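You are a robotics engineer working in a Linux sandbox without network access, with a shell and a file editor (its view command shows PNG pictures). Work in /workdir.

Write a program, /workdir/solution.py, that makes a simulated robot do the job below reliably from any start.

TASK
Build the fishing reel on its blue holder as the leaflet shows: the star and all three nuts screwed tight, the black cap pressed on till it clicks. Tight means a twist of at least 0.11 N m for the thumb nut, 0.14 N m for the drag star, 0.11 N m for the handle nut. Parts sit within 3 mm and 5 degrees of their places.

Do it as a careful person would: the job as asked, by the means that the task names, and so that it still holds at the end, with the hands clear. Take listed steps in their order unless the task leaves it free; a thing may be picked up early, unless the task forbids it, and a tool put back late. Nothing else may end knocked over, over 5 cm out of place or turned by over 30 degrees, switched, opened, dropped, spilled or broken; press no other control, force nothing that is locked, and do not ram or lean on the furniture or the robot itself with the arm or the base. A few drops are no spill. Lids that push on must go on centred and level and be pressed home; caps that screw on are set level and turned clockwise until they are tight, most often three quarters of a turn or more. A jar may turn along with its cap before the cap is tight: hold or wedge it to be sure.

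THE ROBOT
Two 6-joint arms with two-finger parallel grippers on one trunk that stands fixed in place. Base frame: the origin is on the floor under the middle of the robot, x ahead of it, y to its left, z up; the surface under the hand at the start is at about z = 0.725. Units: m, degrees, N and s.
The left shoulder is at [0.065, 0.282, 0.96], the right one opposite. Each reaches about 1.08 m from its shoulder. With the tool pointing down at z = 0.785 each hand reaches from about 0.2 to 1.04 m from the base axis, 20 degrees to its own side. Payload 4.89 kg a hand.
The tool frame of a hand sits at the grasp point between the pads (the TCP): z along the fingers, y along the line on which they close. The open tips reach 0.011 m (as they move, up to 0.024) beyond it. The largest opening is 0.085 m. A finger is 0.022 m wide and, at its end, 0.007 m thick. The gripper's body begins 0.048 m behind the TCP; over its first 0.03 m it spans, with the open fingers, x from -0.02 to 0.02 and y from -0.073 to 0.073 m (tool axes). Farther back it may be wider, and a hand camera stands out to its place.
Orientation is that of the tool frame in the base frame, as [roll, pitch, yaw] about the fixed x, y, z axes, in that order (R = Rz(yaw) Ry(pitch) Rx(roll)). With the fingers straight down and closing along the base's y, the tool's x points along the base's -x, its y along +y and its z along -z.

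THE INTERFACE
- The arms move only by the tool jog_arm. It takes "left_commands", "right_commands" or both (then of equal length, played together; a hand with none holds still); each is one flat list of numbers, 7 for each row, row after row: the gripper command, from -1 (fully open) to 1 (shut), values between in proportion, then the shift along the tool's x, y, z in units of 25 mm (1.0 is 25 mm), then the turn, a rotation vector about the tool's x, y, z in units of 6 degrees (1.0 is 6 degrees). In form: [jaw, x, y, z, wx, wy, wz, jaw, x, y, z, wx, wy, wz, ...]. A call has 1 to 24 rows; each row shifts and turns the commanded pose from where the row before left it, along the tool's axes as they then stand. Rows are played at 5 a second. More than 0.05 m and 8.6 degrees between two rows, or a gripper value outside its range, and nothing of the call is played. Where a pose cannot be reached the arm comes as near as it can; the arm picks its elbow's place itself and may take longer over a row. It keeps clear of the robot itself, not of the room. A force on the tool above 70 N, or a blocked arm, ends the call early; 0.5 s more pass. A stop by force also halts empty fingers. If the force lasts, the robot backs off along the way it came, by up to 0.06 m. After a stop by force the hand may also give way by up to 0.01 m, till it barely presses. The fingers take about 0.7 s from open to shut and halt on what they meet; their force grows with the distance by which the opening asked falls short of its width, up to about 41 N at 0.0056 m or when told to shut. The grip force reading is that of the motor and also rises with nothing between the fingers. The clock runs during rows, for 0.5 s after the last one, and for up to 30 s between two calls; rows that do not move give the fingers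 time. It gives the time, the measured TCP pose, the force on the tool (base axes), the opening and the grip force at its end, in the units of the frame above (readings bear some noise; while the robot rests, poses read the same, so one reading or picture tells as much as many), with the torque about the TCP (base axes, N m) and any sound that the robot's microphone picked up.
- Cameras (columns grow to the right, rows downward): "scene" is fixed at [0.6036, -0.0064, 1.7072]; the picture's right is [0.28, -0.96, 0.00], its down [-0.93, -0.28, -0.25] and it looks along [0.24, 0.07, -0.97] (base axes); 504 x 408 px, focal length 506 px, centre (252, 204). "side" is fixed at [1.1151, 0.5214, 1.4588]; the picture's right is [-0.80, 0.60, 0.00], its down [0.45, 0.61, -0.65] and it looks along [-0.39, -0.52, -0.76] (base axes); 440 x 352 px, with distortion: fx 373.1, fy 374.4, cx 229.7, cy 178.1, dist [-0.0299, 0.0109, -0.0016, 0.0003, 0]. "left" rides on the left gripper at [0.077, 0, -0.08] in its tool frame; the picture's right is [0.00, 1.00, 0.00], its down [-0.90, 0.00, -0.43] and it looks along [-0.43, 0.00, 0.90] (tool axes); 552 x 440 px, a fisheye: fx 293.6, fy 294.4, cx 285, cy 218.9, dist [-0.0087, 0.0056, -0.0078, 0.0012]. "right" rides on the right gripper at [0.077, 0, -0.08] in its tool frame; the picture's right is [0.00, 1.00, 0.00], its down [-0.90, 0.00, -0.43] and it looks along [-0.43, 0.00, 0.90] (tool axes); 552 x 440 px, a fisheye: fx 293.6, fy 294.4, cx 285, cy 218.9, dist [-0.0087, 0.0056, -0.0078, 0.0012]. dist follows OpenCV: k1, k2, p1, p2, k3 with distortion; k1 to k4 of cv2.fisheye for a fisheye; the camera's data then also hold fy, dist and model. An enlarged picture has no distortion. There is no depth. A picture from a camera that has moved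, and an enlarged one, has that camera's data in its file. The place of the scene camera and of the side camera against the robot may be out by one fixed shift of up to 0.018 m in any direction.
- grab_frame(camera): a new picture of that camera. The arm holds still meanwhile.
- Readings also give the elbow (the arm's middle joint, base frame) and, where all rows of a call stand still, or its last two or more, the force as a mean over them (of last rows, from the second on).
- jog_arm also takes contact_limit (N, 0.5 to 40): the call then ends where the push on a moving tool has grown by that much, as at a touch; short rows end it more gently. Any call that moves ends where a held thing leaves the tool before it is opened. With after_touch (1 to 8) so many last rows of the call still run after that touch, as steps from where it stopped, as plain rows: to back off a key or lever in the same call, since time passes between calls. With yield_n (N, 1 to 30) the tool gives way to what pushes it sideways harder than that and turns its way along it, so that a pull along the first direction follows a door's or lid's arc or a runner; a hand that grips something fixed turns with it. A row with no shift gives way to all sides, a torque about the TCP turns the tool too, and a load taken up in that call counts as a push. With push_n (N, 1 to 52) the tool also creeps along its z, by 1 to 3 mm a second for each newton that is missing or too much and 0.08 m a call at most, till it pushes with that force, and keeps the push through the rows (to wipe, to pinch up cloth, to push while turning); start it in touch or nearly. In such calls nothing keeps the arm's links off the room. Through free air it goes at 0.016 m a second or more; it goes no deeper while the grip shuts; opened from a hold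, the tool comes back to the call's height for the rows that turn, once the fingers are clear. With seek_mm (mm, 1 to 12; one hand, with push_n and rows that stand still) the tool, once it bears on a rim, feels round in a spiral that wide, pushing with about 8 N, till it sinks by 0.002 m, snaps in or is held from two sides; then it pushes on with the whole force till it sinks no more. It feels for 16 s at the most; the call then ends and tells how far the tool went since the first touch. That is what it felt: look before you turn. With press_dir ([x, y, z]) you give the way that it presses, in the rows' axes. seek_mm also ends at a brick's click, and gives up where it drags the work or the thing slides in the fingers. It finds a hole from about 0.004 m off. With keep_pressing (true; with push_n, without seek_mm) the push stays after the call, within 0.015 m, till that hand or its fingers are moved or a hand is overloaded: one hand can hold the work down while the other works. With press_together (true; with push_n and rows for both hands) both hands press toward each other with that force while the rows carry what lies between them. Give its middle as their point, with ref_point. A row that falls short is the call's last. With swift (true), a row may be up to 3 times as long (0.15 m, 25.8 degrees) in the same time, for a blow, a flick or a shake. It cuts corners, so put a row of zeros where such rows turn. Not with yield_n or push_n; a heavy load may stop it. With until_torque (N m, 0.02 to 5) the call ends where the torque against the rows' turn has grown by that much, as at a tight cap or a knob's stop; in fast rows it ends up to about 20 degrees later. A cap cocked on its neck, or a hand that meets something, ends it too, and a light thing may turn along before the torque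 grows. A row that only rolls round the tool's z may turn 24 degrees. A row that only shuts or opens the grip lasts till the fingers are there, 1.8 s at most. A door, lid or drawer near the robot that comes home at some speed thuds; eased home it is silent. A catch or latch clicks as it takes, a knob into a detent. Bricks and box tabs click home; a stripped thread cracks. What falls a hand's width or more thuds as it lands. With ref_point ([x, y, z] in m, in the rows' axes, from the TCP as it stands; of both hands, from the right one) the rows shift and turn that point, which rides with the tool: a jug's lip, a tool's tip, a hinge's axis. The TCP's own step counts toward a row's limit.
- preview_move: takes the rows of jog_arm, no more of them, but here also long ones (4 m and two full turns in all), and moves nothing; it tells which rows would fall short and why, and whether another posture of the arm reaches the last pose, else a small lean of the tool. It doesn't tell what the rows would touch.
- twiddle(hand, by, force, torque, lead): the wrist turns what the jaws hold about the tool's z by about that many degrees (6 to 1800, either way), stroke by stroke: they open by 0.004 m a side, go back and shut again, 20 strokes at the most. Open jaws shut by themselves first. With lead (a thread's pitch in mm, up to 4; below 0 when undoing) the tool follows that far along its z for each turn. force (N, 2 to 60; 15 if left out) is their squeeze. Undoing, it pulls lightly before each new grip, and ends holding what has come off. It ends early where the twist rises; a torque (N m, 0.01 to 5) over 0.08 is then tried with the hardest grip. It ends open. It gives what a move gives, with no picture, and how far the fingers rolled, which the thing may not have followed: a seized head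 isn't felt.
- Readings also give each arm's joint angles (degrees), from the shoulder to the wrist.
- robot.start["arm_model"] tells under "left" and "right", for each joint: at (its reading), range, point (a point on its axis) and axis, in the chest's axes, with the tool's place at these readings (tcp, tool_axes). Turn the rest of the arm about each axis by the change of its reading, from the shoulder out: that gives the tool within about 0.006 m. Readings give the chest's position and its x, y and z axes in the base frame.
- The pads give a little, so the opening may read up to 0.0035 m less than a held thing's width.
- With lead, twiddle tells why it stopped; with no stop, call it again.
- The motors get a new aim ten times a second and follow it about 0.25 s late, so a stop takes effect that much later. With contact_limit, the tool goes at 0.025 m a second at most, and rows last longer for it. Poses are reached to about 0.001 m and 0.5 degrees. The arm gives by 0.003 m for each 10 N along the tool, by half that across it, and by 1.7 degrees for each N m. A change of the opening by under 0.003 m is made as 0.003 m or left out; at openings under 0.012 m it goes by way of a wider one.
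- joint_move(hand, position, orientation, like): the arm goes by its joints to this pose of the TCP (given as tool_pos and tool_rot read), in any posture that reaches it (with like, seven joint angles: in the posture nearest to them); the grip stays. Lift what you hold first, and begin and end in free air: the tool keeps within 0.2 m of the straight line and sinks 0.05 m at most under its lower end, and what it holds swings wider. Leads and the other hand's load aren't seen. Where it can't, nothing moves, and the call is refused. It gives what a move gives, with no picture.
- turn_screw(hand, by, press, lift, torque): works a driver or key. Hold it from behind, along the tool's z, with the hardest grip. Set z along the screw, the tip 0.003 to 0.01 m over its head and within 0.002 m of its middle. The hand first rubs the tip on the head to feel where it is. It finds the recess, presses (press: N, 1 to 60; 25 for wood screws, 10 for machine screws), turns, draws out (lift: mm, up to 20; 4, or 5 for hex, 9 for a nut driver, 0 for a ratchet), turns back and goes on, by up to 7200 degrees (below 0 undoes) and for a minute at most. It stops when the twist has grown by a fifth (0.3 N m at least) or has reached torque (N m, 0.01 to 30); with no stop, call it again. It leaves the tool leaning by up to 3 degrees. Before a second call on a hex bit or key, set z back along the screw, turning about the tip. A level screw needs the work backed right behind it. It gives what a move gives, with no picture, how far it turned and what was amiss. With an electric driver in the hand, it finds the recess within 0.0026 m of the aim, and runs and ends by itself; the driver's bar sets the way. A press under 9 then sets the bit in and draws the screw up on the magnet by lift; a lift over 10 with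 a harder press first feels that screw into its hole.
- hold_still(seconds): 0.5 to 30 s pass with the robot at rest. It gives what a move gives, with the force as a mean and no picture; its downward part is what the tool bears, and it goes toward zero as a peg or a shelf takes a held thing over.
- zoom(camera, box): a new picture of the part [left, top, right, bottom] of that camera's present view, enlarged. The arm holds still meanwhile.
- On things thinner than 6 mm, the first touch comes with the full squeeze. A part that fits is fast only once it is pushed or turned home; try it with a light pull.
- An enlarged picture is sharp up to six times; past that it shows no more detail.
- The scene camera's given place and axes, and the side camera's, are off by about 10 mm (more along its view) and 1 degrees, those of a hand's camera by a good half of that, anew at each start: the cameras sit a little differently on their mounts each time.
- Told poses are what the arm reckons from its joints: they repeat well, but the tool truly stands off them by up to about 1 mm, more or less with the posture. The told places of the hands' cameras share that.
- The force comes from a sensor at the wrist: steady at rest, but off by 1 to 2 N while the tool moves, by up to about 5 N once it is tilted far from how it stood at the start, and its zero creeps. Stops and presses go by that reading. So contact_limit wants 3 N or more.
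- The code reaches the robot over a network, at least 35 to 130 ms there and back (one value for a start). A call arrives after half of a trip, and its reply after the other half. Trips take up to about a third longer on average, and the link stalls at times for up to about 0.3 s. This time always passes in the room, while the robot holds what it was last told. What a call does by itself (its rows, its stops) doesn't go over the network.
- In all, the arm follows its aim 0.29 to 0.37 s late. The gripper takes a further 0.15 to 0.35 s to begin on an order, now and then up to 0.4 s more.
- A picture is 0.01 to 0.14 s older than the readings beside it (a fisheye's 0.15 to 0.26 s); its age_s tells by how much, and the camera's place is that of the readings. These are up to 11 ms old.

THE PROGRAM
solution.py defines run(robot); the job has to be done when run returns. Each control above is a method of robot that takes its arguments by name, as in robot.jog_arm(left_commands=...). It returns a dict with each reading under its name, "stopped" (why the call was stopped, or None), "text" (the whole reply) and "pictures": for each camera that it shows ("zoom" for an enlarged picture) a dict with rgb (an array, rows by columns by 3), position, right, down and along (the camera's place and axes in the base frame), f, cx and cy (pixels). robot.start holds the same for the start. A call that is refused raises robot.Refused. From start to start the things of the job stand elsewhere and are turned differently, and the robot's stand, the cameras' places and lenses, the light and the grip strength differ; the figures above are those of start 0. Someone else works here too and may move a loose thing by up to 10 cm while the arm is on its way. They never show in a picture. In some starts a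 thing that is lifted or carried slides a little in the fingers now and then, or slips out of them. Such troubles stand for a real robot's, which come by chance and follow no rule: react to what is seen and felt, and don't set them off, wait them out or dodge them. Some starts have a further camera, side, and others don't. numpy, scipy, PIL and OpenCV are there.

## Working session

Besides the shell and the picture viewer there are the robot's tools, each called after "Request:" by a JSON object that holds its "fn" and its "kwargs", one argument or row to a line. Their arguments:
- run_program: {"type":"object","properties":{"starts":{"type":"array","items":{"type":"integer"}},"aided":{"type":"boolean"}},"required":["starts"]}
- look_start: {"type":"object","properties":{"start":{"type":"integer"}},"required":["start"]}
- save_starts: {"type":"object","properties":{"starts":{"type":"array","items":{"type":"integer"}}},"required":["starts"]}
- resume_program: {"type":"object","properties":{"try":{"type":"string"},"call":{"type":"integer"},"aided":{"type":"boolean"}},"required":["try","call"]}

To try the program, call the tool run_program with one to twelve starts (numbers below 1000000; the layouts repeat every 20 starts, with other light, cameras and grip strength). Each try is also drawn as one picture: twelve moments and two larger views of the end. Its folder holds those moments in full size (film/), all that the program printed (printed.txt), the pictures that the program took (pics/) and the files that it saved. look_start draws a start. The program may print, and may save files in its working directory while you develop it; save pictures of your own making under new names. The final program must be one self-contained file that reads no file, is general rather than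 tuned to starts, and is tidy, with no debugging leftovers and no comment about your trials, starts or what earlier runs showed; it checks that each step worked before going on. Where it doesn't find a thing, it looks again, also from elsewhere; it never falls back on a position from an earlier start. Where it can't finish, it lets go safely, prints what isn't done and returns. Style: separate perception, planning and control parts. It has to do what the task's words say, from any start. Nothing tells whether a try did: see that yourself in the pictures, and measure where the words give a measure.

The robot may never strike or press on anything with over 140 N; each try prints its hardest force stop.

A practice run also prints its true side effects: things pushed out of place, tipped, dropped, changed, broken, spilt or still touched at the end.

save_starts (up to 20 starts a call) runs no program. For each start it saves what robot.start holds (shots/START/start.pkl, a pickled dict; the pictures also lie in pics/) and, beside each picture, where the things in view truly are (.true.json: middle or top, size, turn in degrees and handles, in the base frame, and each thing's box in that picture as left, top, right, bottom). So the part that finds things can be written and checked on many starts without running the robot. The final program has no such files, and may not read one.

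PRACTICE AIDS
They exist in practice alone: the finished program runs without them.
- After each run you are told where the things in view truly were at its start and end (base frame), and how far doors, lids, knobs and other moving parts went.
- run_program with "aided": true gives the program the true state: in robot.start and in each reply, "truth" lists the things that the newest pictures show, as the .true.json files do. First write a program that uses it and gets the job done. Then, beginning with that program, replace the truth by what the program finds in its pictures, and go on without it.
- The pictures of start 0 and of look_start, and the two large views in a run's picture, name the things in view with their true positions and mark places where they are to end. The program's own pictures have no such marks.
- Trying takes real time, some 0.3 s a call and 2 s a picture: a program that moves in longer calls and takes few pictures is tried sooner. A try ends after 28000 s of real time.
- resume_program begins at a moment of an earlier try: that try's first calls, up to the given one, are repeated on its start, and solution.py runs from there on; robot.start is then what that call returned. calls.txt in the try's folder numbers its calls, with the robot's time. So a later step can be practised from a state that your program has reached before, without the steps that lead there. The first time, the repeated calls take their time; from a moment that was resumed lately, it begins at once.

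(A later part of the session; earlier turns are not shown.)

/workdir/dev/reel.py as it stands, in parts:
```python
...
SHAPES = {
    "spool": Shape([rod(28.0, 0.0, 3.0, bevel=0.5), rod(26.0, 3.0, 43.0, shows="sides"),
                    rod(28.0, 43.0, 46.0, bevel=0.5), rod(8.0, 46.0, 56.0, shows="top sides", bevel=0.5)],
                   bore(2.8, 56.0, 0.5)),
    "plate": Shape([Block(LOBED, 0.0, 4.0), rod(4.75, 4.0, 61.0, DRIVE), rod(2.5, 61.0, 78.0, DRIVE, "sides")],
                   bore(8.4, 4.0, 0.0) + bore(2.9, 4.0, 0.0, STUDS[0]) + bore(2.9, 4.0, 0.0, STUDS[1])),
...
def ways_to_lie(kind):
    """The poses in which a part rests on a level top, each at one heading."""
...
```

```bash
cd /workdir; cat src/60_control.py src/45_bench.py
```

```text
# ----------------------------------------------------------------------------
# Control
# ----------------------------------------------------------------------------

GIVE = 0.45          # how far the arm gives for each newton
SNUG = 0.08          # the twist (N m) that tells of a nut meeting its seat


class Lost(Trouble):
    """A part is not where it was thought to be."""


def picture_axes(picture):
    u, _, vt = np.linalg.svd(np.array([picture["right"], picture["down"], picture["along"]]).T)
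    return u @ vt


def view_of(picture, camera, hand=()):
    return View(picture["rgb"], picture["f"], (picture["cx"], picture["cy"]), camera, hand)


def enlarge(robot, camera, pixels, size):
    """An enlarged picture of the square around some pixels."""
    middle = (pixels.min(0) + pixels.max(0)) / 2
    half = min(max(np.ptp(pixels, axis=0).max() / 2, size[0] / 12), min(size) / 2)
    middle = np.clip(middle, half, np.subtract(size, half))
    return robot.zoom(camera=camera, box=[int(v) for v in (*(middle - half), *(middle + half))])["pictures"]["zoom"]


class Hand:
    """One arm with its gripper and its camera.

    `aim` is the pose that the arm was last sent to, `asked` the opening that the fingers were, and `held`
    the width of what they hold.
    """

    def __init__(self, robot, side):
        self.robot, self.side = robot, side
        self.lens = robot.start["pictures"][side]
        self.mount = CAMERA_MOUNT
        self.asked = self.ajar = 85.0
        self.held = None
        self.clicked = False
        self.read(robot.start)
        self.aim, self.still = self.pose, True

    def read(self, reply):
        def value(name):
            return np.array(reply[f"{self.side}_{name}"])
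        axes = Rotation.from_euler("xyz", value("tool_rot"), degrees=True).as_matrix()
        self.pose = Pose(axes, 1e3 * value("tool_pos"))
        self.force, self.torque = value("wrist_force"), value("wrist_torque")
        self.opening, self.squeeze = 1e3 * float(value("width")), float(value("finger_force"))
        self.clicked |= bool(re.search(r"heard:.*(click|snap)", reply["text"]))

    def jog(self, poses, about, **options):
        """One call that moves through poses; `about` is the point of the tool that is kept on its way."""
        rows, point = [], np.zeros(3) if about is None else about
        for a, b in zip([self.aim, *poses], poses):
            step = a.inverse() @ b
            rows += [1 - 2 * self.asked / 85, *(step(point) - point) / 25,
                     *Rotation.from_matrix(step.R).as_rotvec(degrees=True) / 6]
        if about is not None:
            options["ref_point"] = (about / 1e3).tolist()
        try:
            reply = self.robot.jog_arm(**{f"{self.side}_commands": [float(v) for v in rows]}, **options)
        except self.robot.Refused as refusal:
            raise Trouble(f"a move was refused: {refusal}") from refusal
        self.read(reply)
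        self.still = np.abs(rows[-6:]).max() < 1e-3 and not reply["stopped"]
        return reply["stopped"]

    def play(self, poses, about=None, **options):
        """Moves through poses, one a row; tells whether a limit among the options ended that early."""
        for first in range(0, len(poses), 24):
            stopped = self.jog(poses[first:first + 24], about, **options)
            self.aim = poses[first:first + 24][-1]
            astray = (np.linalg.norm(self.pose.p - self.aim.p) > 10 + GIVE * np.linalg.norm(self.force)
                      or angle_between(self.pose, self.aim) > 4)
            if stopped or astray:
                self.aim = self.pose
            self.check_hold()
            if stopped and "asked" in stopped:
                return True
            if stopped or astray:
                raise Trouble(f"the {self.side} arm did not get there: {stopped or 'out of reach'}")
        return False

    def holds(self):
        return self.squeeze > 12 and abs(self.opening - self.held) < 4

    def check_hold(self):
        """Raises a trouble if the fingers have lost their hold."""
        if self.held is not None and not self.holds():
            self.jog([self.aim] * 3, None)
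            if self.opening < 2.5:
                self.held = None
                raise Lost("nothing is between the fingers")
            if not self.holds():
                self.held = self.opening
                raise Trouble("the part has shifted in the fingers")

    def rest(self):
        """Waits for the arm to stand still."""
        if not self.still:
            self.play([self.aim])

    def move(self, goal, step=45.0, **options):
        return self.play(line(self.side, self.aim, goal, step), **options)

    def travel(self, goal, skin, relief):
        self.aim = self.pose
        self.play(route(self.side, self.aim, goal, skin, relief, self.held is not None))

    def settle(self, goal):
        """Comes down on a pose in free air, and corrects the aim by the mean of the readings on the way."""
        self.rest()
        for count, above in enumerate((6.0, 3.0, 0.0), 1):
            self.aim = self.aim.toward(self.pose, 1 / count)
            self.play(line(self.side, self.aim, goal.raised(above), 30.0) + [goal.raised(above)])

    def lower(self, z, limit):
        """Goes straight down to a height; tells whether it met something on the way."""
        return self.move(self.aim.raised(z - self.aim.p[2]), 5.0, contact_limit=limit)

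    def feel_round(self, centre, force):
        """Bears down lightly and rubs round in a growing spiral; tells whether the tool sank."""
        start, height = self.aim.raised(-GIVE * force), self.pose.p[2]
        radii = 0.7 * np.sqrt(np.arange(1, 17))
        poses = [start.swung(centre, 0.9 * r * np.sin(1.9 * i)).shifted((r * np.cos(4.8 * r), r * np.sin(4.8 * r), 0.0))
                 for i, r in enumerate(radii)]
        for first in range(0, len(poses), 4):
            self.play(poses[first:first + 4])
            sank = self.pose.p[2] < height - 1.5
            if sank:
                break
        self.relax()
        return sank

    def relax(self):
        """Stops bearing down."""
        self.play([self.aim.raised(self.pose.p[2] - self.aim.p[2])] * 2)

    def swing(self, centre, degrees, pace, **options):
        """Turns anticlockwise about an upright line by `pace` a row at most; tells whether a limit ended that."""
        start, upright = self.aim, self.aim.tilt > 179
        count = int(abs(degrees) / (pace if upright else min(pace, 8.0))) + 1
        angles = degrees * np.arange(1, count + 1) / count
        if upright:
            return self.play([start @ placed(yaw=-angle) for angle in angles], **options)
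        return self.play([start.swung(centre, angle) for angle in angles], start.inverse()(centre), **options)

    def twist(self, centre):
        """The anticlockwise torque on the hand about an upright line."""
        return self.torque[2] + np.cross(self.pose.p - centre, self.force)[2] / 1e3

    def spin(self, centre, span, pace, limit):
        """Turns what is held clockwise and lets go; tells whether it has resisted."""
        stopped = self.swing(centre, -span, pace, until_torque=limit)
        if stopped:
            self.jog([self.aim], None)     # the arm has overshot and is still on its way back
            self.aim = self.pose
        loaded = self.twist(centre)
        self.open()
        return stopped or loaded - self.twist(centre) > SNUG

    def tighten(self, centre, pace, zero, enough):
        """Turns what is held clockwise in small steps and lets go; returns the greatest twist that it has borne.

        `zero` is the twist on the open hand.  The steps end once the twist is enough.
        """
        twists = [zero]
        while len(twists) < 10 and twists[-1] - zero < enough:
            self.swing(centre, -pace, 8.0)
            twists.append(self.twist(centre))
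        self.open()
        self.play([self.aim])
        return max(twists - np.linspace(zero, self.twist(centre), len(twists)))

    def press(self, force):
        """Pushes down in steps until something clicks or the force is reached."""
        zero, start = self.force[2], self.aim
        for _ in range(8):
            missing = force - (self.force[2] - zero)
            if self.clicked or missing < 4:
                break
            self.move(self.aim.raised(-GIVE * min(missing, 12.0)), 3.0)
        self.move(start.raised(3.0), 8.0)

    def grip(self, opening):
        self.held, self.asked = None, min(opening, 85.0)
        self.play([self.aim])

    def open(self, opening=None):
        """Opens the fingers, as wide as before unless told otherwise."""
        self.ajar = opening or self.ajar
        self.grip(self.ajar)

    def shut_on(self, width):
        self.grip(0.0)
        self.held = width
        self.check_hold()

    def skin(self):
        return hand_skin(round(max(self.opening, self.asked)), round(self.opening))

    def look(self, points, margin):
        """An enlarged view of some points."""
        self.rest()
        local = (self.pose @ self.mount).inverse()(points + margin * FACES[:, None][::3])
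        angles = np.arccos(unit(local)[..., 2:]) * unit(local[..., :2])
        pixels = (self.lens["cx"], self.lens["cy"]) + self.lens["f"] * angles.reshape(-1, 2)
        picture = enlarge(self.robot, self.side, pixels, self.lens["rgb"].shape[1::-1])
        tool = Pose(picture_axes(picture) @ CAMERA_MOUNT.R.T, self.pose.p)
        return view_of(picture, tool @ self.mount, [fingers_in_view(tool, self.opening)])


class Overhead:
    """The fixed camera above the table."""
    SHARPNESS = 2.1      # pixels to the millimetre in a scan

    def __init__(self, robot):
        self.robot = robot
        picture = robot.start["pictures"]["scene"]
        self.camera = Pose(picture_axes(picture), 1e3 * np.array(picture["position"]))

    def glance(self):
        return view_of(self.robot.grab_frame(camera="scene")["pictures"]["scene"], self.camera)

    def scan(self, low, high):
        """A sharp view straight down on the table between two corners, put together from enlarged ones."""
        whole, down = self.glance(), Pose([[0, 1, 0], [1, 0, 0], [0, 0, -1]], self.camera.p)
        canvas = np.zeros((*np.int32(self.SHARPNESS * (high - low)), 3), np.uint8)
        scan = View(canvas, self.SHARPNESS * (down.p[2] - BOARD_Z), self.SHARPNESS * (down.p[:2] - low)[::-1], down)
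        rough, _ = whole.laid_on(scan)
        size, side = whole.valid.shape[::-1], whole.valid.shape[1] // 4
        wanted, valid = scan.laid_on(whole)[1], np.zeros(canvas.shape[:2], bool)
        while wanted.any():
            top = np.argmax(wanted.any(1))
            left = np.argmax(wanted[top:top + side - 6].any(0))
            wanted[top:top + side - 6, left:left + side - 6] = False
            tile = enlarge(self.robot, "scene", np.array([(left, top), (left + side, top + side)]) - 3, size)
            rgb, inside = view_of(tile, self.camera).laid_on(scan)
            if inside.any():
                canvas[inside] = np.clip(rgb[inside] * (rough[inside].mean(0) / rgb[inside].mean(0)), 0, 255)
                valid |= inside
        return View(canvas, scan.f, scan.centre, down, valid=np.uint8(valid))


@dataclass(eq=False)
class Part:
    """A thing of the job; `shunned` holds tool poses in which taking it has failed."""
    kind: str
    body: Body
    shunned: list = field(default_factory=list)

    @property
    def perched(self):
        """Whether it lies as if on one of the board's pegs."""
        return self.kind in PERCHES and self.body.pose.tilt < 3 and 2 < self.body.pose.p[2] - BOARD_Z < 12


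class Bench:
    """What is known about the table: the board, the holder, and the loose and the fitted parts."""

    def __init__(self, pose):
        self.board, self.nest = Body(BOARD, pose), Body(NEST, pose)
        self.holder = Part("holder", Body(HOLDER, pose))
        self.loose, self.fitted, self.pegs = [], [], []
        self.backdrop = None
        self.lay_ground(np.zeros(Relief.SIZE, bool))

    def lay_ground(self, clutter):
        """The table with the board, low clutter beside that, and the leaflet leaning back behind it."""
        corner = Relief.ORIGIN - self.board.pose.p[:2]
        x, y = np.ix_(*(first + np.arange(count) for first, count in zip(corner, Relief.SIZE)))
        (near, right, _), (far, left, _) = BOARD.corners.min(0), BOARD.corners.max(0)
        beside = (y < right) | (y > left)
        leaflet = np.uint8(clutter & (x > far) & (np.abs(y) < left + 30))
        behind = cv2.dilate(leaflet, np.ones((1, 41))).cumsum(0, np.float32)
        heights = TABLE_Z + np.minimum(14 + 1.5 * behind, 260) * (behind > 0)
        heights[clutter & beside & (heights < TABLE_Z + 60)] = TABLE_Z + 60
        heights[(x > near) & (x < far) & ~beside] = BOARD_Z
        self.ground = Relief(heights).with_bodies([self.nest])

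    @property
    def reel(self):
        return [self.holder, *self.fitted]

    def bodies(self, without=None):
        return [part.body for part in self.reel + self.loose if part is not without]

    def relief(self, without=None):
        """The heights of all that is known, or of all but one part."""
        return self.ground.with_bodies(self.bodies(without) + self.pegs)

    def missing(self):
        """The kinds of the parts that are neither fitted nor known to lie somewhere."""
        kinds = [step.kind for step in LEAFLET[len(self.fitted):]]
        for part in self.loose:
            kinds.remove(part.kind)
        return kinds

    def add(self, part):
        """Takes in a loose part, with the peg that it is perched on; what seemed pegs in its place were not."""
        self.loose.append(part)
        self.pegs = [peg for peg in self.pegs if not part.body.hides(peg.pose.p[None], peg.pose.p + 200 * UP, 3.0)[0]]
        if part.perched:
            self.pegs.append(Body(PEG, placed(*part.body.pose.p[:2], BOARD_Z)))

    def survey(self, view):
        """Finds everything around the holder in a view of the whole board."""
        survey = Survey(view, self.board)
        found = survey.find(self.missing(), self.ground, self.bodies() + [self.nest])
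        known = self.bodies() + [part.body for part in found]
        self.lay_ground(survey.clutter(known))
        self.pegs = survey.pegs(known + [self.nest])
        for part in found:
            self.add(part)
        bare = view.valid * ~silhouette(view, [part.body for part in self.loose], 2.0)
        self.backdrop = View(view.rgb, view.f, view.centre, view.camera, valid=bare)

    def bears(self, part):
        """Whether a loose part rests on something, neither floating nor sunk."""
        skin = part.body.pose(part.body.shape.skin)
        sunk = self.ground.under(part.body.corners) - part.body.corners[:, 2]
        return (part.perched or self.relief(part).widened(3).gap(skin) < 5.0) and np.mean(sunk > 4.0) < 0.4

    def forget_strays(self, survey):
        """Keeps only those loose parts that a view shows where they were."""
        for part in list(self.loose):
            others = self.bodies(part)
            support, body = refine([survey.view], part.body, others, (1.0, 1.0, 0.2, 0.3, 0.3, 2.0))
            if support * survey.likeness(body, survey.tint(COLOURS[part.kind]), silhouette(survey.view, others)) < 0.15:
                self.loose.remove(part)

    def unexplained(self, survey):
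        """The pixels that are neither of a known thing nor of a large one."""
        return ~survey.large_things() & ~silhouette(survey.view, self.bodies() + [self.nest], 2.0)

    def suspects(self, kind, survey, worth_a_look):
        """Points of the table, the board or the reel on which something of a part's colour lies."""
        view, relief, tint = survey.view, self.relief().without_posts(), survey.tint(COLOURS[kind])
        alike = [part.body for part in self.fitted + self.loose if COLOURS[part.kind].keys() & COLOURS[kind].keys()]
        for pixel in survey.spots(tint * worth_a_look * ~silhouette(view, alike + view.hand, 1.5), kind, 5):
            ray = np.concatenate([view.on_level(pixel, z) for z in np.arange(BOARD_Z + 170, TABLE_Z, -2.0)])
            x, y, _ = point = ray[np.argmax(ray[:, 2] - relief.under(ray) < 2 + 0.6 * SHAPES[kind].radius)]
            if self.ground.under(point) < BOARD_Z + 20:
                yield np.array([x, y, relief.under(point)])

    def around(self, point, without):
        """The bodies that may hide a part near a point, or that it cannot be inside."""
        near = [body for body in self.bodies(without) if np.linalg.norm((body.middle - point)[:2]) < 150]
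        return near + [self.nest, self.board.at(self.board.pose.raised(-2.0))]

    def relief_before(self, part):
        """The relief that a part's neighbours and the reel will have by its step."""
        last = max(number for number, step in enumerate(LEAFLET) if step.kind == part.kind)
        built = [Body(SHAPES[step.kind], self.holder.body.pose @ placed(*step.at, step.seat))
                 for step in LEAFLET[:last]]
        return self.relief(part).with_bodies(built)

    def move_reel(self, holder_pose):
        change = holder_pose @ self.holder.body.pose.inverse()
        for part in self.reel:
            part.body = part.body.at(change @ part.body.pose)

    def base_of(self, step):
        return next((part for part in self.reel if part.kind == step.onto), self.holder)

    def seat(self, step):
        """Where a step's part belongs."""
        base = self.base_of(step)
        level = next((s.seat for s in LEAFLET if s.kind == base.kind), 0.0)
        x, y, _ = base.body.pose((*step.at, step.seat - level))
        return placed(x, y, BOARD_Z + step.seat, base.body.pose.yaw)

    def in_place(self, part, step):
        """Whether a part sits on its shaft, as low as it gets by itself."""
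        pose, seat = part.body.pose, self.seat(step)
        astray = wrap(pose.yaw - seat.yaw, 1e-3 if step.twist else PERIODS.get(part.kind, 1e-3))
        return (np.linalg.norm((pose.p - seat.p)[:2]) < 3.5 and -3.5 < pose.p[2] - seat.p[2] < step.proud + 2.5
                and pose.tilt < 5.0 and abs(astray) < 3.5)

    def measure_reel(self, views, step):
        """Corrects the poses of the holder and of the part that takes a step's; returns the support of the fit."""
        base, doubt = self.base_of(step), (1.5, 1.5, 0.7, 0.1, 0.1, 1.0)
        support, holder = track(views, self.holder.body, self.bodies(self.holder), doubt, (5, 5, 0))
        self.move_reel(holder.pose)
        if base is not self.holder:
            base.body = refine(views, base.body, self.bodies(base), (0.5, 0.5, 0.3, 0.15, 0.15, 0.5))[1]
        return support
```

```bash
cd /workdir; cat src/37_anyhow.py src/35_track.py; cat dev/exp9.py; cat dev/t_right.py; cat dev/t_r3.py; cat dev/harness.py; cat dev/exp7.py
```

```text
@lru_cache(maxsize=None)
def ways_to_lie(kind):
    """The poses in which a part rests on a level top, each at one heading."""
    shape, level = SHAPES[kind], Relief(np.zeros((1, 1)))
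    rolls = np.arange(0, PERIODS.get(kind, 1), 45.0)
    tipped = [turn((1, 0, 0), 178.0)] + [turn((1, 0, 0), 88.0) @ turn(UP, roll) for roll in rolls]
    over, *lying = (dropped(Body(shape, Pose(R)), level).pose for R in tipped)
    lowest = min(pose(shape.centre)[2] for pose in lying)
    lying = [pose for pose in lying if pose(shape.centre)[2] < lowest + 0.5]
    return [Pose(), *lying] if kind in REVERSIBLE else [Pose(), *lying, over]


def at_all_headings(kind, poses):
    """Poses of a part, each turned about the upright in small steps."""
    step = np.clip(220 / SHAPES[kind].radius, 5.0, 15.0)
    return [placed(yaw=yaw) @ pose for pose in poses
            for yaw in np.arange(0, PERIODS.get(kind, 1) if abs(pose.R[2, 2]) > 0.998 else 360, step)]


def all_ways_up(kind):
    """Orientations of a part, so that any other is near to one of them."""
    twists = np.arange(0, PERIODS.get(kind, 1), max(15, PERIODS.get(kind, 1) / 12))
    return [Pose(Rotation.from_euler("ZYZ", (heading, tilt, twist), degrees=True).as_matrix())
            for tilt in range(0, 91 if kind in REVERSIBLE else 181, 18)
            for heading in np.arange(0, 360, 360 / max(1, round(20 * np.sin(np.radians(tilt))))) for twist in twists]


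def turned_by(kind, a, b):
    """The angle between two poses of a part, as far as it can be seen."""
    return angle_between(a, b) if kind in PERIODS else (a.inverse() @ b).tilt


def narrow_down(views, kind, bodies, others, spans, step):
    """The few likeliest of many guesses, moved in ever finer steps; those that may not rise stay level."""
    for count, angle in ((20, 9.0), (12, 4.5), (8, 0.0)):
        kept, fits = [], [search(views, body, [], spans, step, lenient=True) for body in bodies]
        for _, body in sorted(fits, key=lambda fit: -fit[0]):
            if (len(kept) < count and all(turned_by(kind, body.pose, other.pose) > 11 for other in kept)
                    and body.share_inside(others, step) < 0.05):
                kept.append(body)
        bodies = kept + [nudged(body, np.r_[0, 0, 0, sign * angle * axis])
                         for body in kept for axis in (body.pose.R.T if spans[2] else [UP]) for sign in (1, -1)]
        step = max(step / 2, 0.6)
        spans = 2.1 * step * np.sign(spans)
    return kept


def fit_anyhow(views, kind, foot, others, span):
    """Fits a part that lies any way up, within a span around a point of what bears it."""
    shape = SHAPES[kind]
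    step = shape.radius / 9 + 0.2

    def guesses(poses, rise):
        bodies = (Body(shape, pose) for pose in poses)
        bodies = (body.at(body.pose.shifted(foot - (*body.middle[:2], body.corners[:, 2].min()))) for body in bodies)
        return narrow_down(views, kind, bodies, others, (span, span, rise), step)

    def judged(body, doubt, bonus=0.0):
        for slack in (0.7 + shape.radius / 15, 0.9):
            support, body = refine(views, body, others, doubt, slack=slack)
        support *= body.share_inside(others, 1.5) < 0.05
        return (support + bonus - 0.3) * sum(len(c.points) for c in contours(views, body, others)), support, body

    def best(fits):
        return max(fits, key=lambda fit: fit[0], default=(-np.inf, 0.0, Body(shape, placed(*foot))))

    fit = best(judged(body, LEANING) for body in guesses(all_ways_up(kind), 5.1 * step))
    for size in (1.0, 0.5, 1.0):
        moves = size * np.kron(np.diag([min(step, 4.0), 20.0]), fit[2].pose.R.T)
        fit = best([fit] + [judged(nudged(fit[2], by), LEANING) for by in np.r_[moves, -moves]])
    resting = [search(views, body, others, (1.0, 1.0, 1.5), 0.5, lenient=True)[1]
               for body in guesses(at_all_headings(kind, ways_to_lie(kind)), 0.0)]
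    return best([fit] + [judged(body, (3, 3, 0.8, 0.4, 0.4, 8), 0.05) for body in resting])[1:]


RESTING = (2.0, 2.0, 0.8, 0.25, 0.25, 3.0)     # doubts about a part that stands where it is expected
LEANING = (4.0, 4.0, 4.0, 8.0, 8.0, 8.0)


def track(views, body, others, doubt, spans):
    """Fits a body near where it is expected; farther off or tilted only where that fits clearly better."""
    near = refine(views, body, others, doubt)
    found = search(views, body, others, spans, step=max(0.5, np.prod(np.add(spans, 0.5)) ** (1 / 3) / 9))[1]
    level = refine(views, found, others, doubt)
    askew = refine(views, found, others, (*np.multiply(doubt[:3], 2), 4.0, 4.0, 5.0), slack=1.5)
    return max((near, 0.0), (level, 0.04), (askew, 0.09), key=lambda fit: fit[0][0] - fit[1])[0]


def fit_mount(sightings, holder):
    """The camera's mount and the holder's pose, from pairs of a tool pose and the holder's pose in the camera."""
    marks = np.array([(x, y, 15.0) for x in (-42, 42) for y in (-42, 42)] + [(*at, 100.0) for at in STUDS])

    def unpack(x):
        mount = CAMERA_MOUNT @ Pose(Rotation.from_rotvec(x[3:6], degrees=True).as_matrix(), x[:3])
        return mount, nudged(holder, x[6:]).pose

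    def misses(x):
        mount, pose = unpack(x)
        found = [x / (8, 8, 10, 1, 1, 1, 20, 20, 20, 0.15, 0.15, 5), [(pose.p[2] - BOARD_Z) / 0.7]]
        for tool, seen in sightings:
            rays, miss = unit(seen(marks)), ((tool @ mount).inverse() @ pose)(marks) - seen(marks)
            found.append((miss - 0.8 * rays * np.sum(miss * rays, 1, keepdims=True)).ravel() / 0.3)
        return np.concatenate(found)

    best = least_squares(misses, np.zeros(12), loss="soft_l1")
    return *unpack(best.x), 0.3 * np.sqrt(np.mean(best.fun[13:] ** 2))
from harness import *
import resource
# practice of the recoveries: the fingers let a part go somewhere on its way; nuts are not screwed
PLANS=[[5,13,14,15],[1,6,11,16],[2,7,14,15],[0,8,10,15],[1,5,9,14],[3,6,10,16],[1,7,12,15],[4,8,9,14],[2,5,13,16],[1,6,11,15]]
def ticket():
    with open('/tmp/exp9.ticket','a+') as f:
        fcntl.flock(f,fcntl.LOCK_EX); f.seek(0); n=len(f.read()); f.write('x'); return n
def main(robot):
    STATE['limit']=5400; n=ticket(); rs=np.random.RandomState(n); todo=set(PLANS[n%10]); say('plan',n,sorted(todo))
    LEAFLET[15]=replace(LEAFLET[15],proud=5.0); LEAFLET[16]=replace(LEAFLET[16],proud=9.0)
    J=Job(robot); Job.screw=lambda J,s:None; Job.press=lambda J,s:None
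    _tr=Hand.travel
    def travel(h,goal,skin,relief):
        k=len(J.bench.fitted)
        if h.held is None or k not in todo or J.load.part.kind!=LEAFLET[k].kind or 'insert' not in [f.name for f in traceback.extract_stack()]: return _tr(h,goal,skin,relief)
        todo.remove(k); h.aim=h.pose; way=route(h.side,h.aim,goal,skin,relief,True); cut=rs.randint(0,len(way)+1)
        h.play(way[:cut]); say('DROP',J.load.part.kind,f'{cut}/{len(way)}',h.pose.p.round(),'holder',J.bench.holder.body.pose.p.round())
        h.asked=min(85,h.held+12); h.jog([h.aim]*3,None); h.asked=0.0; h.play([h.aim]*6)
    Hand.travel=travel
    if n%10==2:
        _cal=Job.calibrate; first=[1]
        def cal(J,h):
            if first: first.pop(); raise Trouble('test')
            return _cal(J,h)
        Job.calibrate=cal
    J.build(); dump(J,'end'); say('END fitted',len(J.bench.fitted),'rss',resource.getrusage(0).ru_maxrss//1024)
def run(robot): guarded(main,robot)
# plans the righting of fallen parts, with perfect perception
from t_plan import *
import multiprocessing as mp, traceback
cv2.setNumThreads(1)
def one(i):
    rs=np.random.RandomState(i); kind=KINDS[i%len(KINDS)]; s=rs.randint(20); B=bench(s); n=[st.kind for st in LEAFLET].index(kind)
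    for st in LEAFLET[:n]:
        ps=[p for p in B.loose if p.kind==st.kind]; p=ps[0] if ps else Part(st.kind,Body(SHAPES[st.kind],Pose()))
        if ps: B.loose.remove(p)
        p.body=p.body.at(B.seat(st)); B.fitted.append(p)
    ps=[p for p in B.loose if p.kind==kind]
    if not ps: return None
    p=ps[0]; st=LEAFLET[n]; here=B.relief(p); W=ways_to_lie(kind)
    for _ in range(1000):
        w=W[rs.randint(len(W))] if 'washer' not in kind else W[0]
        if kind=='cover' and rs.rand()<0.5: w=W[-1]
        if w.tilt<1 and 'washer' not in kind: continue
        b=Body(SHAPES[kind],B.board.pose@placed(rs.uniform(-140,100),rs.uniform(-200,200),0,rs.uniform(0,360))@w)
        if here.gap(b.pose(b.shape.skin))>-0.5 and here.under(b.middle)==737: break
    p.body=b; out=f'{i} L{s} {kind} at {(b.middle-B.board.pose.p)[:2].round()} t{b.pose.tilt:.0f} foot {np.degrees(np.arctan2(-b.pose.R[1,2],-b.pose.R[0,2])):.0f}:'; t=time.process_time(); ok=False
    for k in range(5):
        if plan_fitting(B,p,st): ok=True; break
        c=plan_relay(B,p,st)
        if not c: break
        a,z=p.body.pose@c.grasp,c.goal@c.grasp; L=lambda T:round((180-T.tilt)*np.sign(T.R[2,0]))
        out+=f' [{c.side[0]} w{c.width:.0f} {L(a)}>{L(z)} t{c.goal.tilt:.0f} c{c.cost:.1f}]'
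        g=c.goal
        if way_up(kind,g.R)==0: g=placed(*p.body.at(g).middle[:2],737,g.yaw); g=g.shifted(-(g.R@p.body.shape.middle)*(1,1,0))
        p.body=p.body.at(g)
    return ok,out+f' cpu {time.process_time()-t:.0f}',k
if __name__=='__main__':
    KINDS=sys.argv[1].split(',')
    with mp.Pool(2) as P: R=[r for r in P.map(one,range(int(sys.argv[2])),1) if r]
    for ok,o,k in R:
        if not ok or len(sys.argv)>3: print('ok ' if ok else 'FAIL',o)
    print(len(R),sum(r[0] for r in R),np.bincount([r[2] for r in R if r[0]]))
from t_plan import *
import vis,glob,collections
B=vis.bench_of(sorted(glob.glob('../runs/026_start172/state_*_1.pk'))[1]); p=[q for q in B.loose if q.kind=='plate'][0]
def diag(B,p):
    print(p.body.pose.tilt,p.body.pose.R[2].round(2),p.body.pose.R[:,2].round(2),p.body.middle)
    here=B.relief(p); holds=list(grasps_all_round(p,here,SIDES)); print('holds',collections.Counter((s,site.width,round(site.frame.yaw)) for c,s,site,g in holds))
    for way in (0,1):
        T=list(islice(turnovers(p,here,B.board.pose,holds,way),200)); print(way,len(T),[(round(c.cost,1),c.goal.R[2].round(1).tolist(),round(c.goal.yaw)) for c in T[:60:6]])
diag(B,p)
B=bench(1); p=[q for q in B.loose if q.kind=='plate'][0]; p.body=p.body.at(B.board.pose@placed(-90,-60,0,30)@ways_to_lie('plate')[3]); B.loose=[p]; diag(B,p)
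# logging proxy and hooks for practice runs
import sys,time,pickle,os,traceback; sys.path.insert(0,'/workdir/dev')
import reel, numpy as np, cv2
from reel import *
import vis
np.set_printoptions(suppress=True,precision=2,linewidth=200)
LOG=open('log.txt','w'); T0=time.time(); STATE=dict(t=0,n=0)
import builtins; P_=builtins.print
def log(*a): P_(*a,file=LOG,flush=True)
class Proxy:
    def __init__(s,robot): s.r=robot; s.start=robot.start; s.Refused=robot.Refused; s.truth=None
    def __getattr__(s,name):
        def call(**k):
            if time.time()-T0>STATE.get('limit',9000): raise RuntimeError('time limit')
            t=time.time(); r=getattr(s.r,name)(**k); STATE['n']+=1; STATE['t']=r.get('time',STATE['t'])
            if r.get('truth'): STATE['truth']=s.truth=r['truth']
            if name=='zoom' and k['camera']!='scene' and not r.get('truth'): STATE['truth']=None
            if name in('zoom','grab_frame'): log(f"{STATE['n']:4d} {name} {k.get('camera')}"); return r
            side=k.get('hand') or ('left' if 'left_commands' in k else 'right'); rows=k.get(side+'_commands',[])
            opt={a:(np.round(b,3).tolist() if not isinstance(b,str) else b) for a,b in k.items() if not a.endswith('commands') and a not in('ref_point','press_dir')}
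            extra=[l[:150] for l in r['text'].split('\n') if l and not l.startswith(('left','right','time','chest'))]
            g=lambda n:np.array(r[f'{side}_{n}'])
            log(f"{STATE['n']:4d} t{r['time']:.0f} +{time.time()-t:.0f}s {side[0]} {name[:3]}{len(rows)//7} p{(g('tool_pos')*1e3).round(1).tolist()} r{g('tool_rot').tolist()} F{g('wrist_force').tolist()} T{g('wrist_torque').tolist()} w{g('width')*1e3:.1f} g{g('finger_force'):.0f}".replace(', ',' '),opt or '',*extra)
            return r
        return call
_look=reel.Hand.look
def look(s,*a,**k):
    v=_look(s,*a,**k); v.n=STATE['n']; v.side=s.side; v.tool=v.camera@s.mount.inverse(); v.width=s.opening; save(v); return v
reel.Hand.look=look
def save(v):
    os.makedirs('v',exist_ok=True)
    pickle.dump(dict(png=cv2.imencode('.png',v.rgb)[1],f=v.f,centre=v.centre,camera=(v.camera.R,v.camera.p),tool=(v.tool.R,v.tool.p) if hasattr(v,'tool') else None,width=getattr(v,'width',None),side=getattr(v,'side','scene'),truth=STATE.get('truth')),open(f'v/{v.n:04d}.pk','wb'))
KIND={id(s):k for k,s in SHAPES.items()}; KIND[id(HOLDER)]='holder'
def against(kind,b):
    T=[(T,t) for k,T,t in vis.truth(STATE.get('truth')) if k==kind]
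    if not T: return ''
    T,t=min(T,key=lambda a:np.linalg.norm(a[0].p-b.pose.p)); return f" ERR {b.pose.p-T.p} {wrap(b.pose.yaw-T.yaw,PERIODS.get(kind,360)):.1f}"
_track=reel.track
def track(views,body,others,*a,**k):
    t=time.process_time(); s,b=_track(views,body,others,*a,**k); kind=KIND.get(id(body.shape),'?')
    log(f'     track {kind} views{[v.n for v in views]} s={s:.2f} at {b.pose.p} yaw {b.pose.yaw:.1f} tilt {b.pose.tilt:.1f} moved {b.pose.p-body.pose.p} {angle_between(b.pose,body.pose):.1f} cpu {time.process_time()-t:.1f}'+against(kind,b))
    os.makedirs('o',exist_ok=True)
    for v in views[-2:]: cv2.imwrite(f'o/{v.n:04d}_{kind.replace(" ","_")}.jpg',vis.draw(v,[b],others,text=''))
    with open('fits.pk','ab') as f: pickle.dump((kind,[v.n for v in views],s,b.pose.R,b.pose.p,[(KIND.get(id(o.shape)),o.pose.R,o.pose.p) for o in others]),f)
    return s,b
reel.track=track
def say(*a,**k):
    P_(f"[{STATE['n']} t{STATE['t']:.0f} {time.time()-T0:.0f}s]",*a,flush=True); log('##',*a)
reel.print=say
def guarded(f,robot):
    try: f(Proxy(robot))
    except Exception as e: P_("CRASH",repr(e),traceback.format_exc()[-400:] if "time limit" not in str(e) else ""); traceback.print_exc(file=LOG)
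    LOG.flush(); P_(' '*2500)

def wrapm(cls,name,fmt,loud=False):
    f=getattr(cls,name)
    def g(*a,**k):
        r=f(*a,**k)
        try: (say if loud else log)('##' if not loud else '',name,fmt(r,*a,**k))
        except Exception as e: log('## fmt error',name,repr(e))
        return r
    setattr(cls,name,g)
_scan=Overhead.scan
def scan(s,*a):
    v=_scan(s,*a); v.n=STATE['n']; save(v); return v
Overhead.scan=scan
def dump(J,tag):
    B=J.bench; P=lambda p:(p.kind,p.body.pose.R,p.body.pose.p)
    pickle.dump(dict(board=(B.board.pose.R,B.board.pose.p),holder=P(B.holder),loose=[P(p) for p in B.loose],fitted=[P(p) for p in B.fitted],pegs=[b.pose.p for b in B.pegs],ground=cv2.imencode('.png',np.uint16(B.ground.heights*10))[1],
        backdrop=B.backdrop and dict(png=cv2.imencode('.jpg',B.backdrop.rgb,[1,95])[1],f=B.backdrop.f,centre=B.backdrop.centre,camera=(B.backdrop.camera.R,B.backdrop.camera.p),valid=cv2.imencode('.png',B.backdrop.valid)[1]) if tag.endswith(('_0','end','first')) else None,sought=J.sought.kind,
        mounts={k:(h.mount.R,h.mount.p) for k,h in J.hands.items()},cam=(J.overhead.camera.R,J.overhead.camera.p),lens={k:dict(h.lens,rgb=h.lens['rgb'][...,:0]) for k,h in J.hands.items()}),open(f'state_{tag}.pk','wb'))
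def restore(robot,f):
    d=pickle.load(open(f,'rb')); st=pickle.load(open('/workdir/shots/6/start.pkl','rb')); robot.start=dict(robot.start,pictures=dict(st['pictures'],**d['lens']))
    robot.start.update({k:v for k,v in robot.hold_still(seconds=0.5).items() if k!='pictures'})
    J=Job(robot); B=J.bench=Bench(Pose(*d['board'])); mk=lambda k,R,p:Part(k,Body(SHAPES.get(k,HOLDER),Pose(R,p)))
    B.holder=J.sought=mk(*d['holder']); B.loose=[mk(*a) for a in d['loose']]; B.fitted=[mk(*a) for a in d['fitted']]; B.pegs=[Body(PEG,placed(*p)) for p in d['pegs']]; B.ground=Relief(np.float32(cv2.imdecode(d['ground'],-1))/10)
    for k,h in J.hands.items(): h.mount=Pose(*d['mounts'][k]); h.asked=h.ajar=h.opening
    b=d.get('backdrop')
    if not b:
        import glob; b=pickle.load(open(sorted(glob.glob(os.path.dirname(f)+'/state_*_0.pk'))[0],'rb')).get('backdrop')
    if b: B.backdrop=View(cv2.imdecode(b['png'],1),b['f'],b['centre'],Pose(*b['camera']),valid=cv2.imdecode(b['valid'],-1))
    J.overhead.camera=Pose(*d['cam']); return J
_do=Job.do
def do(J,number,step):
    log('## DO',number,step.kind,'call',STATE['n'],f'real {time.time()-T0:.0f}'); dump(J,f"{STATE['n']:04d}_{number}"); return _do(J,number,step)
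Job.do=do
wrapm(Job,'take',lambda r,J,h,p,c:f"{p.kind} {h.side} lean {180-c.grasp.tilt:.0f} cost {c.cost:.1f} grasp err {J.load.grasp.p-c.grasp.p} {angle_between(J.load.grasp,c.grasp):.1f}")
wrapm(Job,'descend',lambda r,J,st,g:f"{st.kind} {r} at {J.load.part.body.pose.p-g.p} hand {(J.load.hand.pose.p-(g@J.load.grasp).p)}")
wrapm(Hand,'feel_round',lambda r,h,*a:f"{r}",True)
wrapm(Hand,'spin',lambda r,h,c,sp,pace,lim:f"{r} span {sp:.0f} limit {lim:.2f} lean {180-h.aim.tilt:.0f}");wrapm(Hand,"tighten",lambda r,h,c,p,z,e:f"{r:.3f} zero {z:.3f} after {h.twist(c):.3f}")
wrapm(Bench,'survey',lambda r,B,v:f"{[(p.kind,*np.round(p.body.pose.p).tolist(),round(p.body.pose.tilt)) for p in B.loose]} missing {B.missing()}")
_cg=Job.check_grasp
def cg(J,*a):
    g=J.load.grasp; _cg(J,*a); d=g.inverse()@J.load.grasp; n=J.load.grasp.inverse().p-g.inverse().p
    if np.linalg.norm(n)>1.5 or angle_between(g,J.load.grasp)>2.5: say('SLID',J.load.part.kind,n,Rotation.from_matrix(d.R).as_rotvec(degrees=True))
Job.check_grasp=cg

_fa=reel.fit_anyhow
def fa(views,kind,foot,others,span):
    t=time.process_time(); s,b=_fa(views,kind,foot,others,span)
    say(f'anyhow {kind} views{[v.n for v in views]} s={s:.2f} foot {foot.round()} at {b.middle.round()} tilt {b.pose.tilt:.0f} cpu {time.process_time()-t:.0f}')
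    os.makedirs('o',exist_ok=True)
    for v in views[-2:]: cv2.imwrite(f'o/{v.n:04d}_any_{kind.replace(" ","_")}.jpg',vis.draw(v,[b],others,text=''))
    with open('anyhow.pk','ab') as f: pickle.dump((kind,[v.n for v in views],foot,span,s,b.pose.R,b.pose.p,[(KIND.get(id(o.shape)),o.pose.R,o.pose.p) for o in others]),f)
    return s,b
reel.fit_anyhow=fa
KIND[id(NEST)]='nest'; KIND[id(BOARD)]='board'
_sd=Job.set_down
def sd(J,goal):
    L=J.load; say(f'set_down {L.part.kind} {L.hand.side} lean {180-(L.origin@L.grasp).tilt:.0f}>{180-(goal@L.grasp).tilt:.0f} tilt {L.origin.tilt:.0f}>{goal.tilt:.0f} at {goal.p.round()}'); return _sd(J,goal)
Job.set_down=sd
_se=Job.search
def se(J,step,near):
    dump(J,f"{STATE['n']:04d}_search"); n=len(J.bench.loose); _se(J,step,near); say('searched; missing',J.bench.missing())
Job.search=se
wrapm(Bench,'forget_strays',lambda r,B,s:f"missing {B.missing()}",True)
import fcntl,ctypes,gc
def locked(f):
    def g(*a,**k):
        with open('/tmp/survey.lock','w') as L:
            fcntl.flock(L,fcntl.LOCK_EX); r=f(*a,**k); gc.collect(); ctypes.CDLL('libc.so.6').malloc_trim(0); return r
    return g
Bench.survey=locked(Bench.survey)
from harness import *
import resource
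def main(robot):
    STATE['limit']=11000; J=Job(robot); J.build(); dump(J,'end'); say('END fitted',len(J.bench.fitted),'rss',resource.getrusage(0).ru_maxrss//1024)
def run(robot): guarded(main,robot)
```

```bash
cd /workdir; cp -r src src_bak_ctx12; cd dev; cat t_plan.py; cat ed.py; export PYTHONPATH=.; python3 - <<'E'
from reel import *
np.set_printoptions(suppress=True,precision=2)
for k in ('plate','cover','crank','star','spool'):
    for p in ways_to_lie(k): print(k,round(p.tilt),p.R[2],p(SHAPES[k].centre)[2].round(1))
E
time python3 t_r3.py; time python3 t_right.py plate 40 v
```

```text
import sys; sys.path.insert(0,'/workdir/dev')
from vis import *
import json
HS={0:(840,50),3:(790,-100),4:(790,100),7:(890,-100),8:(840,-50),11:(790,-50),13:(790,-50),14:(890,50),15:(840,-100),17:(840,-100),16:(890,-50),19:(790,50)}
def bench(s):
    H=placed(*HS.get(s%20,(790,0)),737); B=Bench(H)
    for k,T,t in truth(json.load(open(f'/workdir/shots/{s}/pics/000_scene.true.json'))): B.loose.append(Part(k,Body(SHAPES[k],T)))
    B.loose.append(Part('handle nut',Body(SHAPES['handle nut'],H@placed(-100,-77,0))))
    x,y=np.indices(Relief.SIZE)+(Relief.ORIGIN-B.board.pose.p[:2])[:,None,None]; B.lay_ground((x>132)&(abs(y)<200)&(s%20 not in(3,11)))
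    return B
def d(c): return f'{c.side[0]}{180-c.grasp.tilt:.0f}'+(f' c{c.cost:.1f}' if c.cost>1.5 else '')
def one(s):
    B=bench(s); out=[]; t=time.process_time()
    for p in B.loose:
        if hemmed_in(B,p):
            st=[st for st in LEAFLET if st.kind==p.kind][0]; r=plan_relay(B,p,st)
            out.append(f'EARLY {p.kind} '+(d(r) if r else 'FAIL'))
            if r: p.body=p.body.at(r.goal)
    for st in LEAFLET:
        ps=[p for p in B.loose if p.kind==st.kind]; seat=B.seat(st)
        if ps:
            p=ps[0]; c=plan_fitting(B,p,st); tag=''
            if not c:
                r=plan_relay(B,p,st); tag='RELAY '+(f'{d(r)} {(r.goal.p-B.board.pose.p)[:2].round()} t{r.goal.tilt:.0f} ' if r else 'FAIL ')
                if r: p.body=p.body.at(r.goal); c=plan_fitting(B,p,st)
            B.loose.remove(p)
            o=f'{st.kind[:3]} {tag}'+(d(c) if c else 'NONE')
        else: p=Part(st.kind,Body(SHAPES[st.kind],seat)); o=st.kind[:5]+' unseen'
        p.body=p.body.at(seat); B.fitted.append(p)
        if st.twist: k=plan_strokes(TURNING_SITES[st.kind],seat,B.relief(p)); o+=f' [{k.side[0]}{k.lean} {k.span:.0f}]'
        if st.push: sd,T=plan_touch(seat((0,0,16)),B.relief(p)); o+=f' [{sd[0]}{180-T.tilt:.0f}]'
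        if len(o)>6: out.append(o.replace('[l0 320]','').replace('[r0 320]',''))
    return f'{s} {time.process_time()-t:.0f}s '+'|'.join(out)
if __name__=='__main__':
    import multiprocessing as mp; cv2.setNumThreads(1)
    with mp.Pool(2) as P: print(*P.map(one,list(map(int,sys.argv[1:])),1),sep='\n')
def sub(f,a,b):
    f='/workdir/src/'+f; s=open(f).read(); assert s.count(a)==1,(f,a[:60],s.count(a)); open(f,'w').write(s.replace(a,b))
def between(f,a,z,b):
    f='/workdir/src/'+f; s=open(f).read(); assert s.count(a)==1,(f,a[:60],s.count(a)); i=s.index(a); j=s.index(z,i+1) if z else len(s); open(f,'w').write(s[:i]+b+s[j:])Traceback (most recent call last):
  File "<stdin>", line 1, in <module>
  File "/workdir/dev/reel.py", line 13, in <module>
    import cv2
ModuleNotFoundError: No module named 'cv2'
Traceback (most recent call last):
  File "/workdir/dev/t_r3.py", line 1, in <module>
    from t_plan import *
  File "/workdir/dev/t_plan.py", line 2, in <module>
    from vis import *
  File "/workdir/dev/vis.py", line 2, in <module>
    from reel import *
  File "/workdir/dev/reel.py", line 13, in <module>
    import cv2
ModuleNotFoundError: No module named 'cv2'

real	0m0.090s
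user	0m0.081s
sys	0m0.008s
Traceback (most recent call last):
  File "/workdir/dev/t_right.py", line 2, in <module>
    from t_plan import *
  File "/workdir/dev/t_plan.py", line 2, in <module>
    from vis import *
  File "/workdir/dev/vis.py", line 2, in <module>
    from reel import *
  File "/workdir/dev/reel.py", line 13, in <module>
    import cv2
ModuleNotFoundError: No module named 'cv2'

real	0m0.086s
user	0m0.074s
sys	0m0.012s
```

```bash
cd /workdir/dev; echo $PYTHONPATH; python3 - <<'E'
from reel import *
np.set_printoptions(suppress=True,precision=2)
for k in ('plate','cover','crank','star','spool'):
    for p in ways_to_lie(k): print(k,round(p.tilt),p.R[2],p(SHAPES[k].centre)[2].round(1))
E
time python3 t_r3.py; time python3 t_right.py plate 40 v
```

```text
plate 0 [0. 0. 1.] 7.7
plate 106 [ 0.69  0.67 -0.27] 33.0
plate 110 [ 0.84  0.43 -0.34] 33.4
plate 130 [ 0.03 -0.77 -0.64] 33.5
plate 109 [-0.83  0.44 -0.33] 33.4
plate 106 [-0.69  0.67 -0.27] 33.0
plate 130 [ 0.   -0.77 -0.64] 33.5
cover 0 [0. 0. 1.] 15.1
cover 90 [ 0.72  0.69 -0.  ] 37.8
cover 90 [-0.72  0.7  -0.  ] 37.8
cover 180 [ 0. -0. -1.] 25.9
crank 0 [0. 0. 1.] 11.4
crank 90 [ 1. -0.  0.] 9.0
crank 90 [ 1.  0. -0.] 9.0
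crank 90 [ 1.  0. -0.] 9.0
crank 180 [ 0. -0. -1.] 16.2
star 0 [0. 0. 1.] 4.5
star 90 [ 0.5   0.87 -0.  ] 21.7
star 90 [ 0.5   0.87 -0.  ] 21.7
spool 0 [0. 0. 1.] 23.6
spool 90 [ 0.04  1.   -0.  ] 27.9
spool 180 [ 0. -0. -1.] 32.4
106.42921912253246 [-0.95  0.14 -0.28] [ 0.93  0.23 -0.28] [663.27 179.13 751.76]
holds Counter()
0 0 []
1 0 []
129.71598386792954 [ 0.03 -0.77 -0.64] [ 0.38 -0.67 -0.64] [714.64 -85.65 748.07]
holds Counter()
0 0 []
1 0 []
ok  0 L12 plate at [ 30. 123.] t106 foot 35: [l w10 -40>50 t16 c2.0] cpu 2
FAIL 1 L5 plate at [ 35. 111.] t106 foot 29: cpu 1
ok  2 L8 plate at [ 90. 217.] t106 foot -96: [l w10 46>-44 t16 c2.2] cpu 1
ok  3 L10 plate at [ 66. 219.] t109 foot -120: [l w10 18>-64 t32 c4.9] cpu 2
ok  4 L14 plate at [ 58. 101.] t106 foot -19: [l w10 -46>44 t16 c2.2] cpu 2
ok  5 L3 plate at [  4. 144.] t109 foot -78: [l w10 -28>68 t16 c3.3] cpu 2
ok  6 L10 plate at [-119. -131.] t109 foot -4: [l w10 63>-32 t16 c2.6] cpu 2
ok  7 L15 plate at [ -48. -127.] t109 foot 127: [r w10 28>-52 t32 c3.2] cpu 1
ok  8 L3 plate at [ 86. 185.] t109 foot -74: [l w10 -23>58 t32 c4.1] cpu 2
FAIL 9 L1 plate at [ 63. 179.] t130 foot 163: cpu 1
ok  10 L9 plate at [-136. -152.] t106 foot -23: [l w10 -52>38 t16 c1.9] cpu 3
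FAIL 11 L16 plate at [87. 60.] t106 foot 129: cpu 1
ok  12 L11 plate at [ 86. 104.] t109 foot 96: [l w10 18>-64 t32 c3.8] cpu 2
ok  13 L18 plate at [-101. -117.] t109 foot 135: [r w10 23>-58 t32 c3.4] cpu 2
FAIL 14 L11 plate at [-111.  107.] t130 foot 33: cpu 1
ok  15 L8 plate at [ -66. -155.] t106 foot -140: [r w10 34>-56 t16 c2.1] cpu 2
ok  16 L9 plate at [ 62. 179.] t106 foot 6: [l w10 -46>44 t16 c1.9] cpu 1
ok  17 L15 plate at [-141.  -94.] t106 foot 71: [r w10 64>-26 t16 c1.9] cpu 2
ok  18 L10 plate at [ -76. -161.] t110 foot -121: [r w10 28>-52 t32 c3.1] cpu 2
ok  19 L14 plate at [ 65. 141.] t109 foot -46: [l w10 -28>52 t32 c3.8] cpu 1
ok  20 L3 plate at [ 42. 141.] t110 foot 19: [l w10 -28>68 t16 c3.3] cpu 2
ok  21 L9 plate at [-32.  82.] t106 foot -159: [l w10 34>-56 t16 c2.0] cpu 2
ok  22 L4 plate at [ 30. 136.] t106 foot 68: [l w10 34>-56 t16 c2.3] cpu 1
FAIL 23 L19 plate at [ 59. 100.] t130 foot 12: cpu 1
FAIL 24 L2 plate at [ 57. 194.] t130 foot 169: cpu 1
FAIL 25 L4 plate at [-26. -77.] t130 foot -23: cpu 1
ok  26 L6 plate at [58. 56.] t109 foot -5: [l w10 -34>62 t16 c2.9] cpu 2
FAIL 27 L19 plate at [ 87. 119.] t130 foot -137: cpu 1
FAIL 28 L1 plate at [  16. -118.] t106 foot -127: cpu 1
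FAIL 29 L19 plate at [-96.  58.] t130 foot 33: cpu 1
ok  30 L5 plate at [-99. -39.] t106 foot 154: [l w10 16>-58 t32 c2.9] cpu 2
FAIL 31 L18 plate at [ 17. 202.] t130 foot -15: cpu 1
ok  32 L11 plate at [ 37. 147.] t110 foot -20: [r w10 63>-32 t16 c2.5] cpu 2
FAIL 33 L7 plate at [-13. 119.] t130 foot 47: cpu 1
ok  34 L1 plate at [ 91. 178.] t106 foot -131: [l w10 16>-58 t32 c3.0] cpu 1
ok  35 L9 plate at [ 56. 168.] t109 foot -8: [l w10 -14>64 t32 c3.2] cpu 2
ok  36 L5 plate at [ 34. 159.] t110 foot 136: [l w10 18>-64 t32 c3.6] cpu 2
FAIL 37 L15 plate at [-43. -97.] t130 foot -61: cpu 1
FAIL 38 L1 plate at [ 38. 186.] t130 foot -17: cpu 1
ok  39 L9 plate at [ 80. 102.] t106 foot 134: [l w10 10>-64 t32 c4.1] cpu 2
40 26 [ 0 26]
real	0m2.756s
user	0m3.289s
sys	0m0.132s

real	0m37.392s
user	1m12.019s
sys	0m0.663s
```

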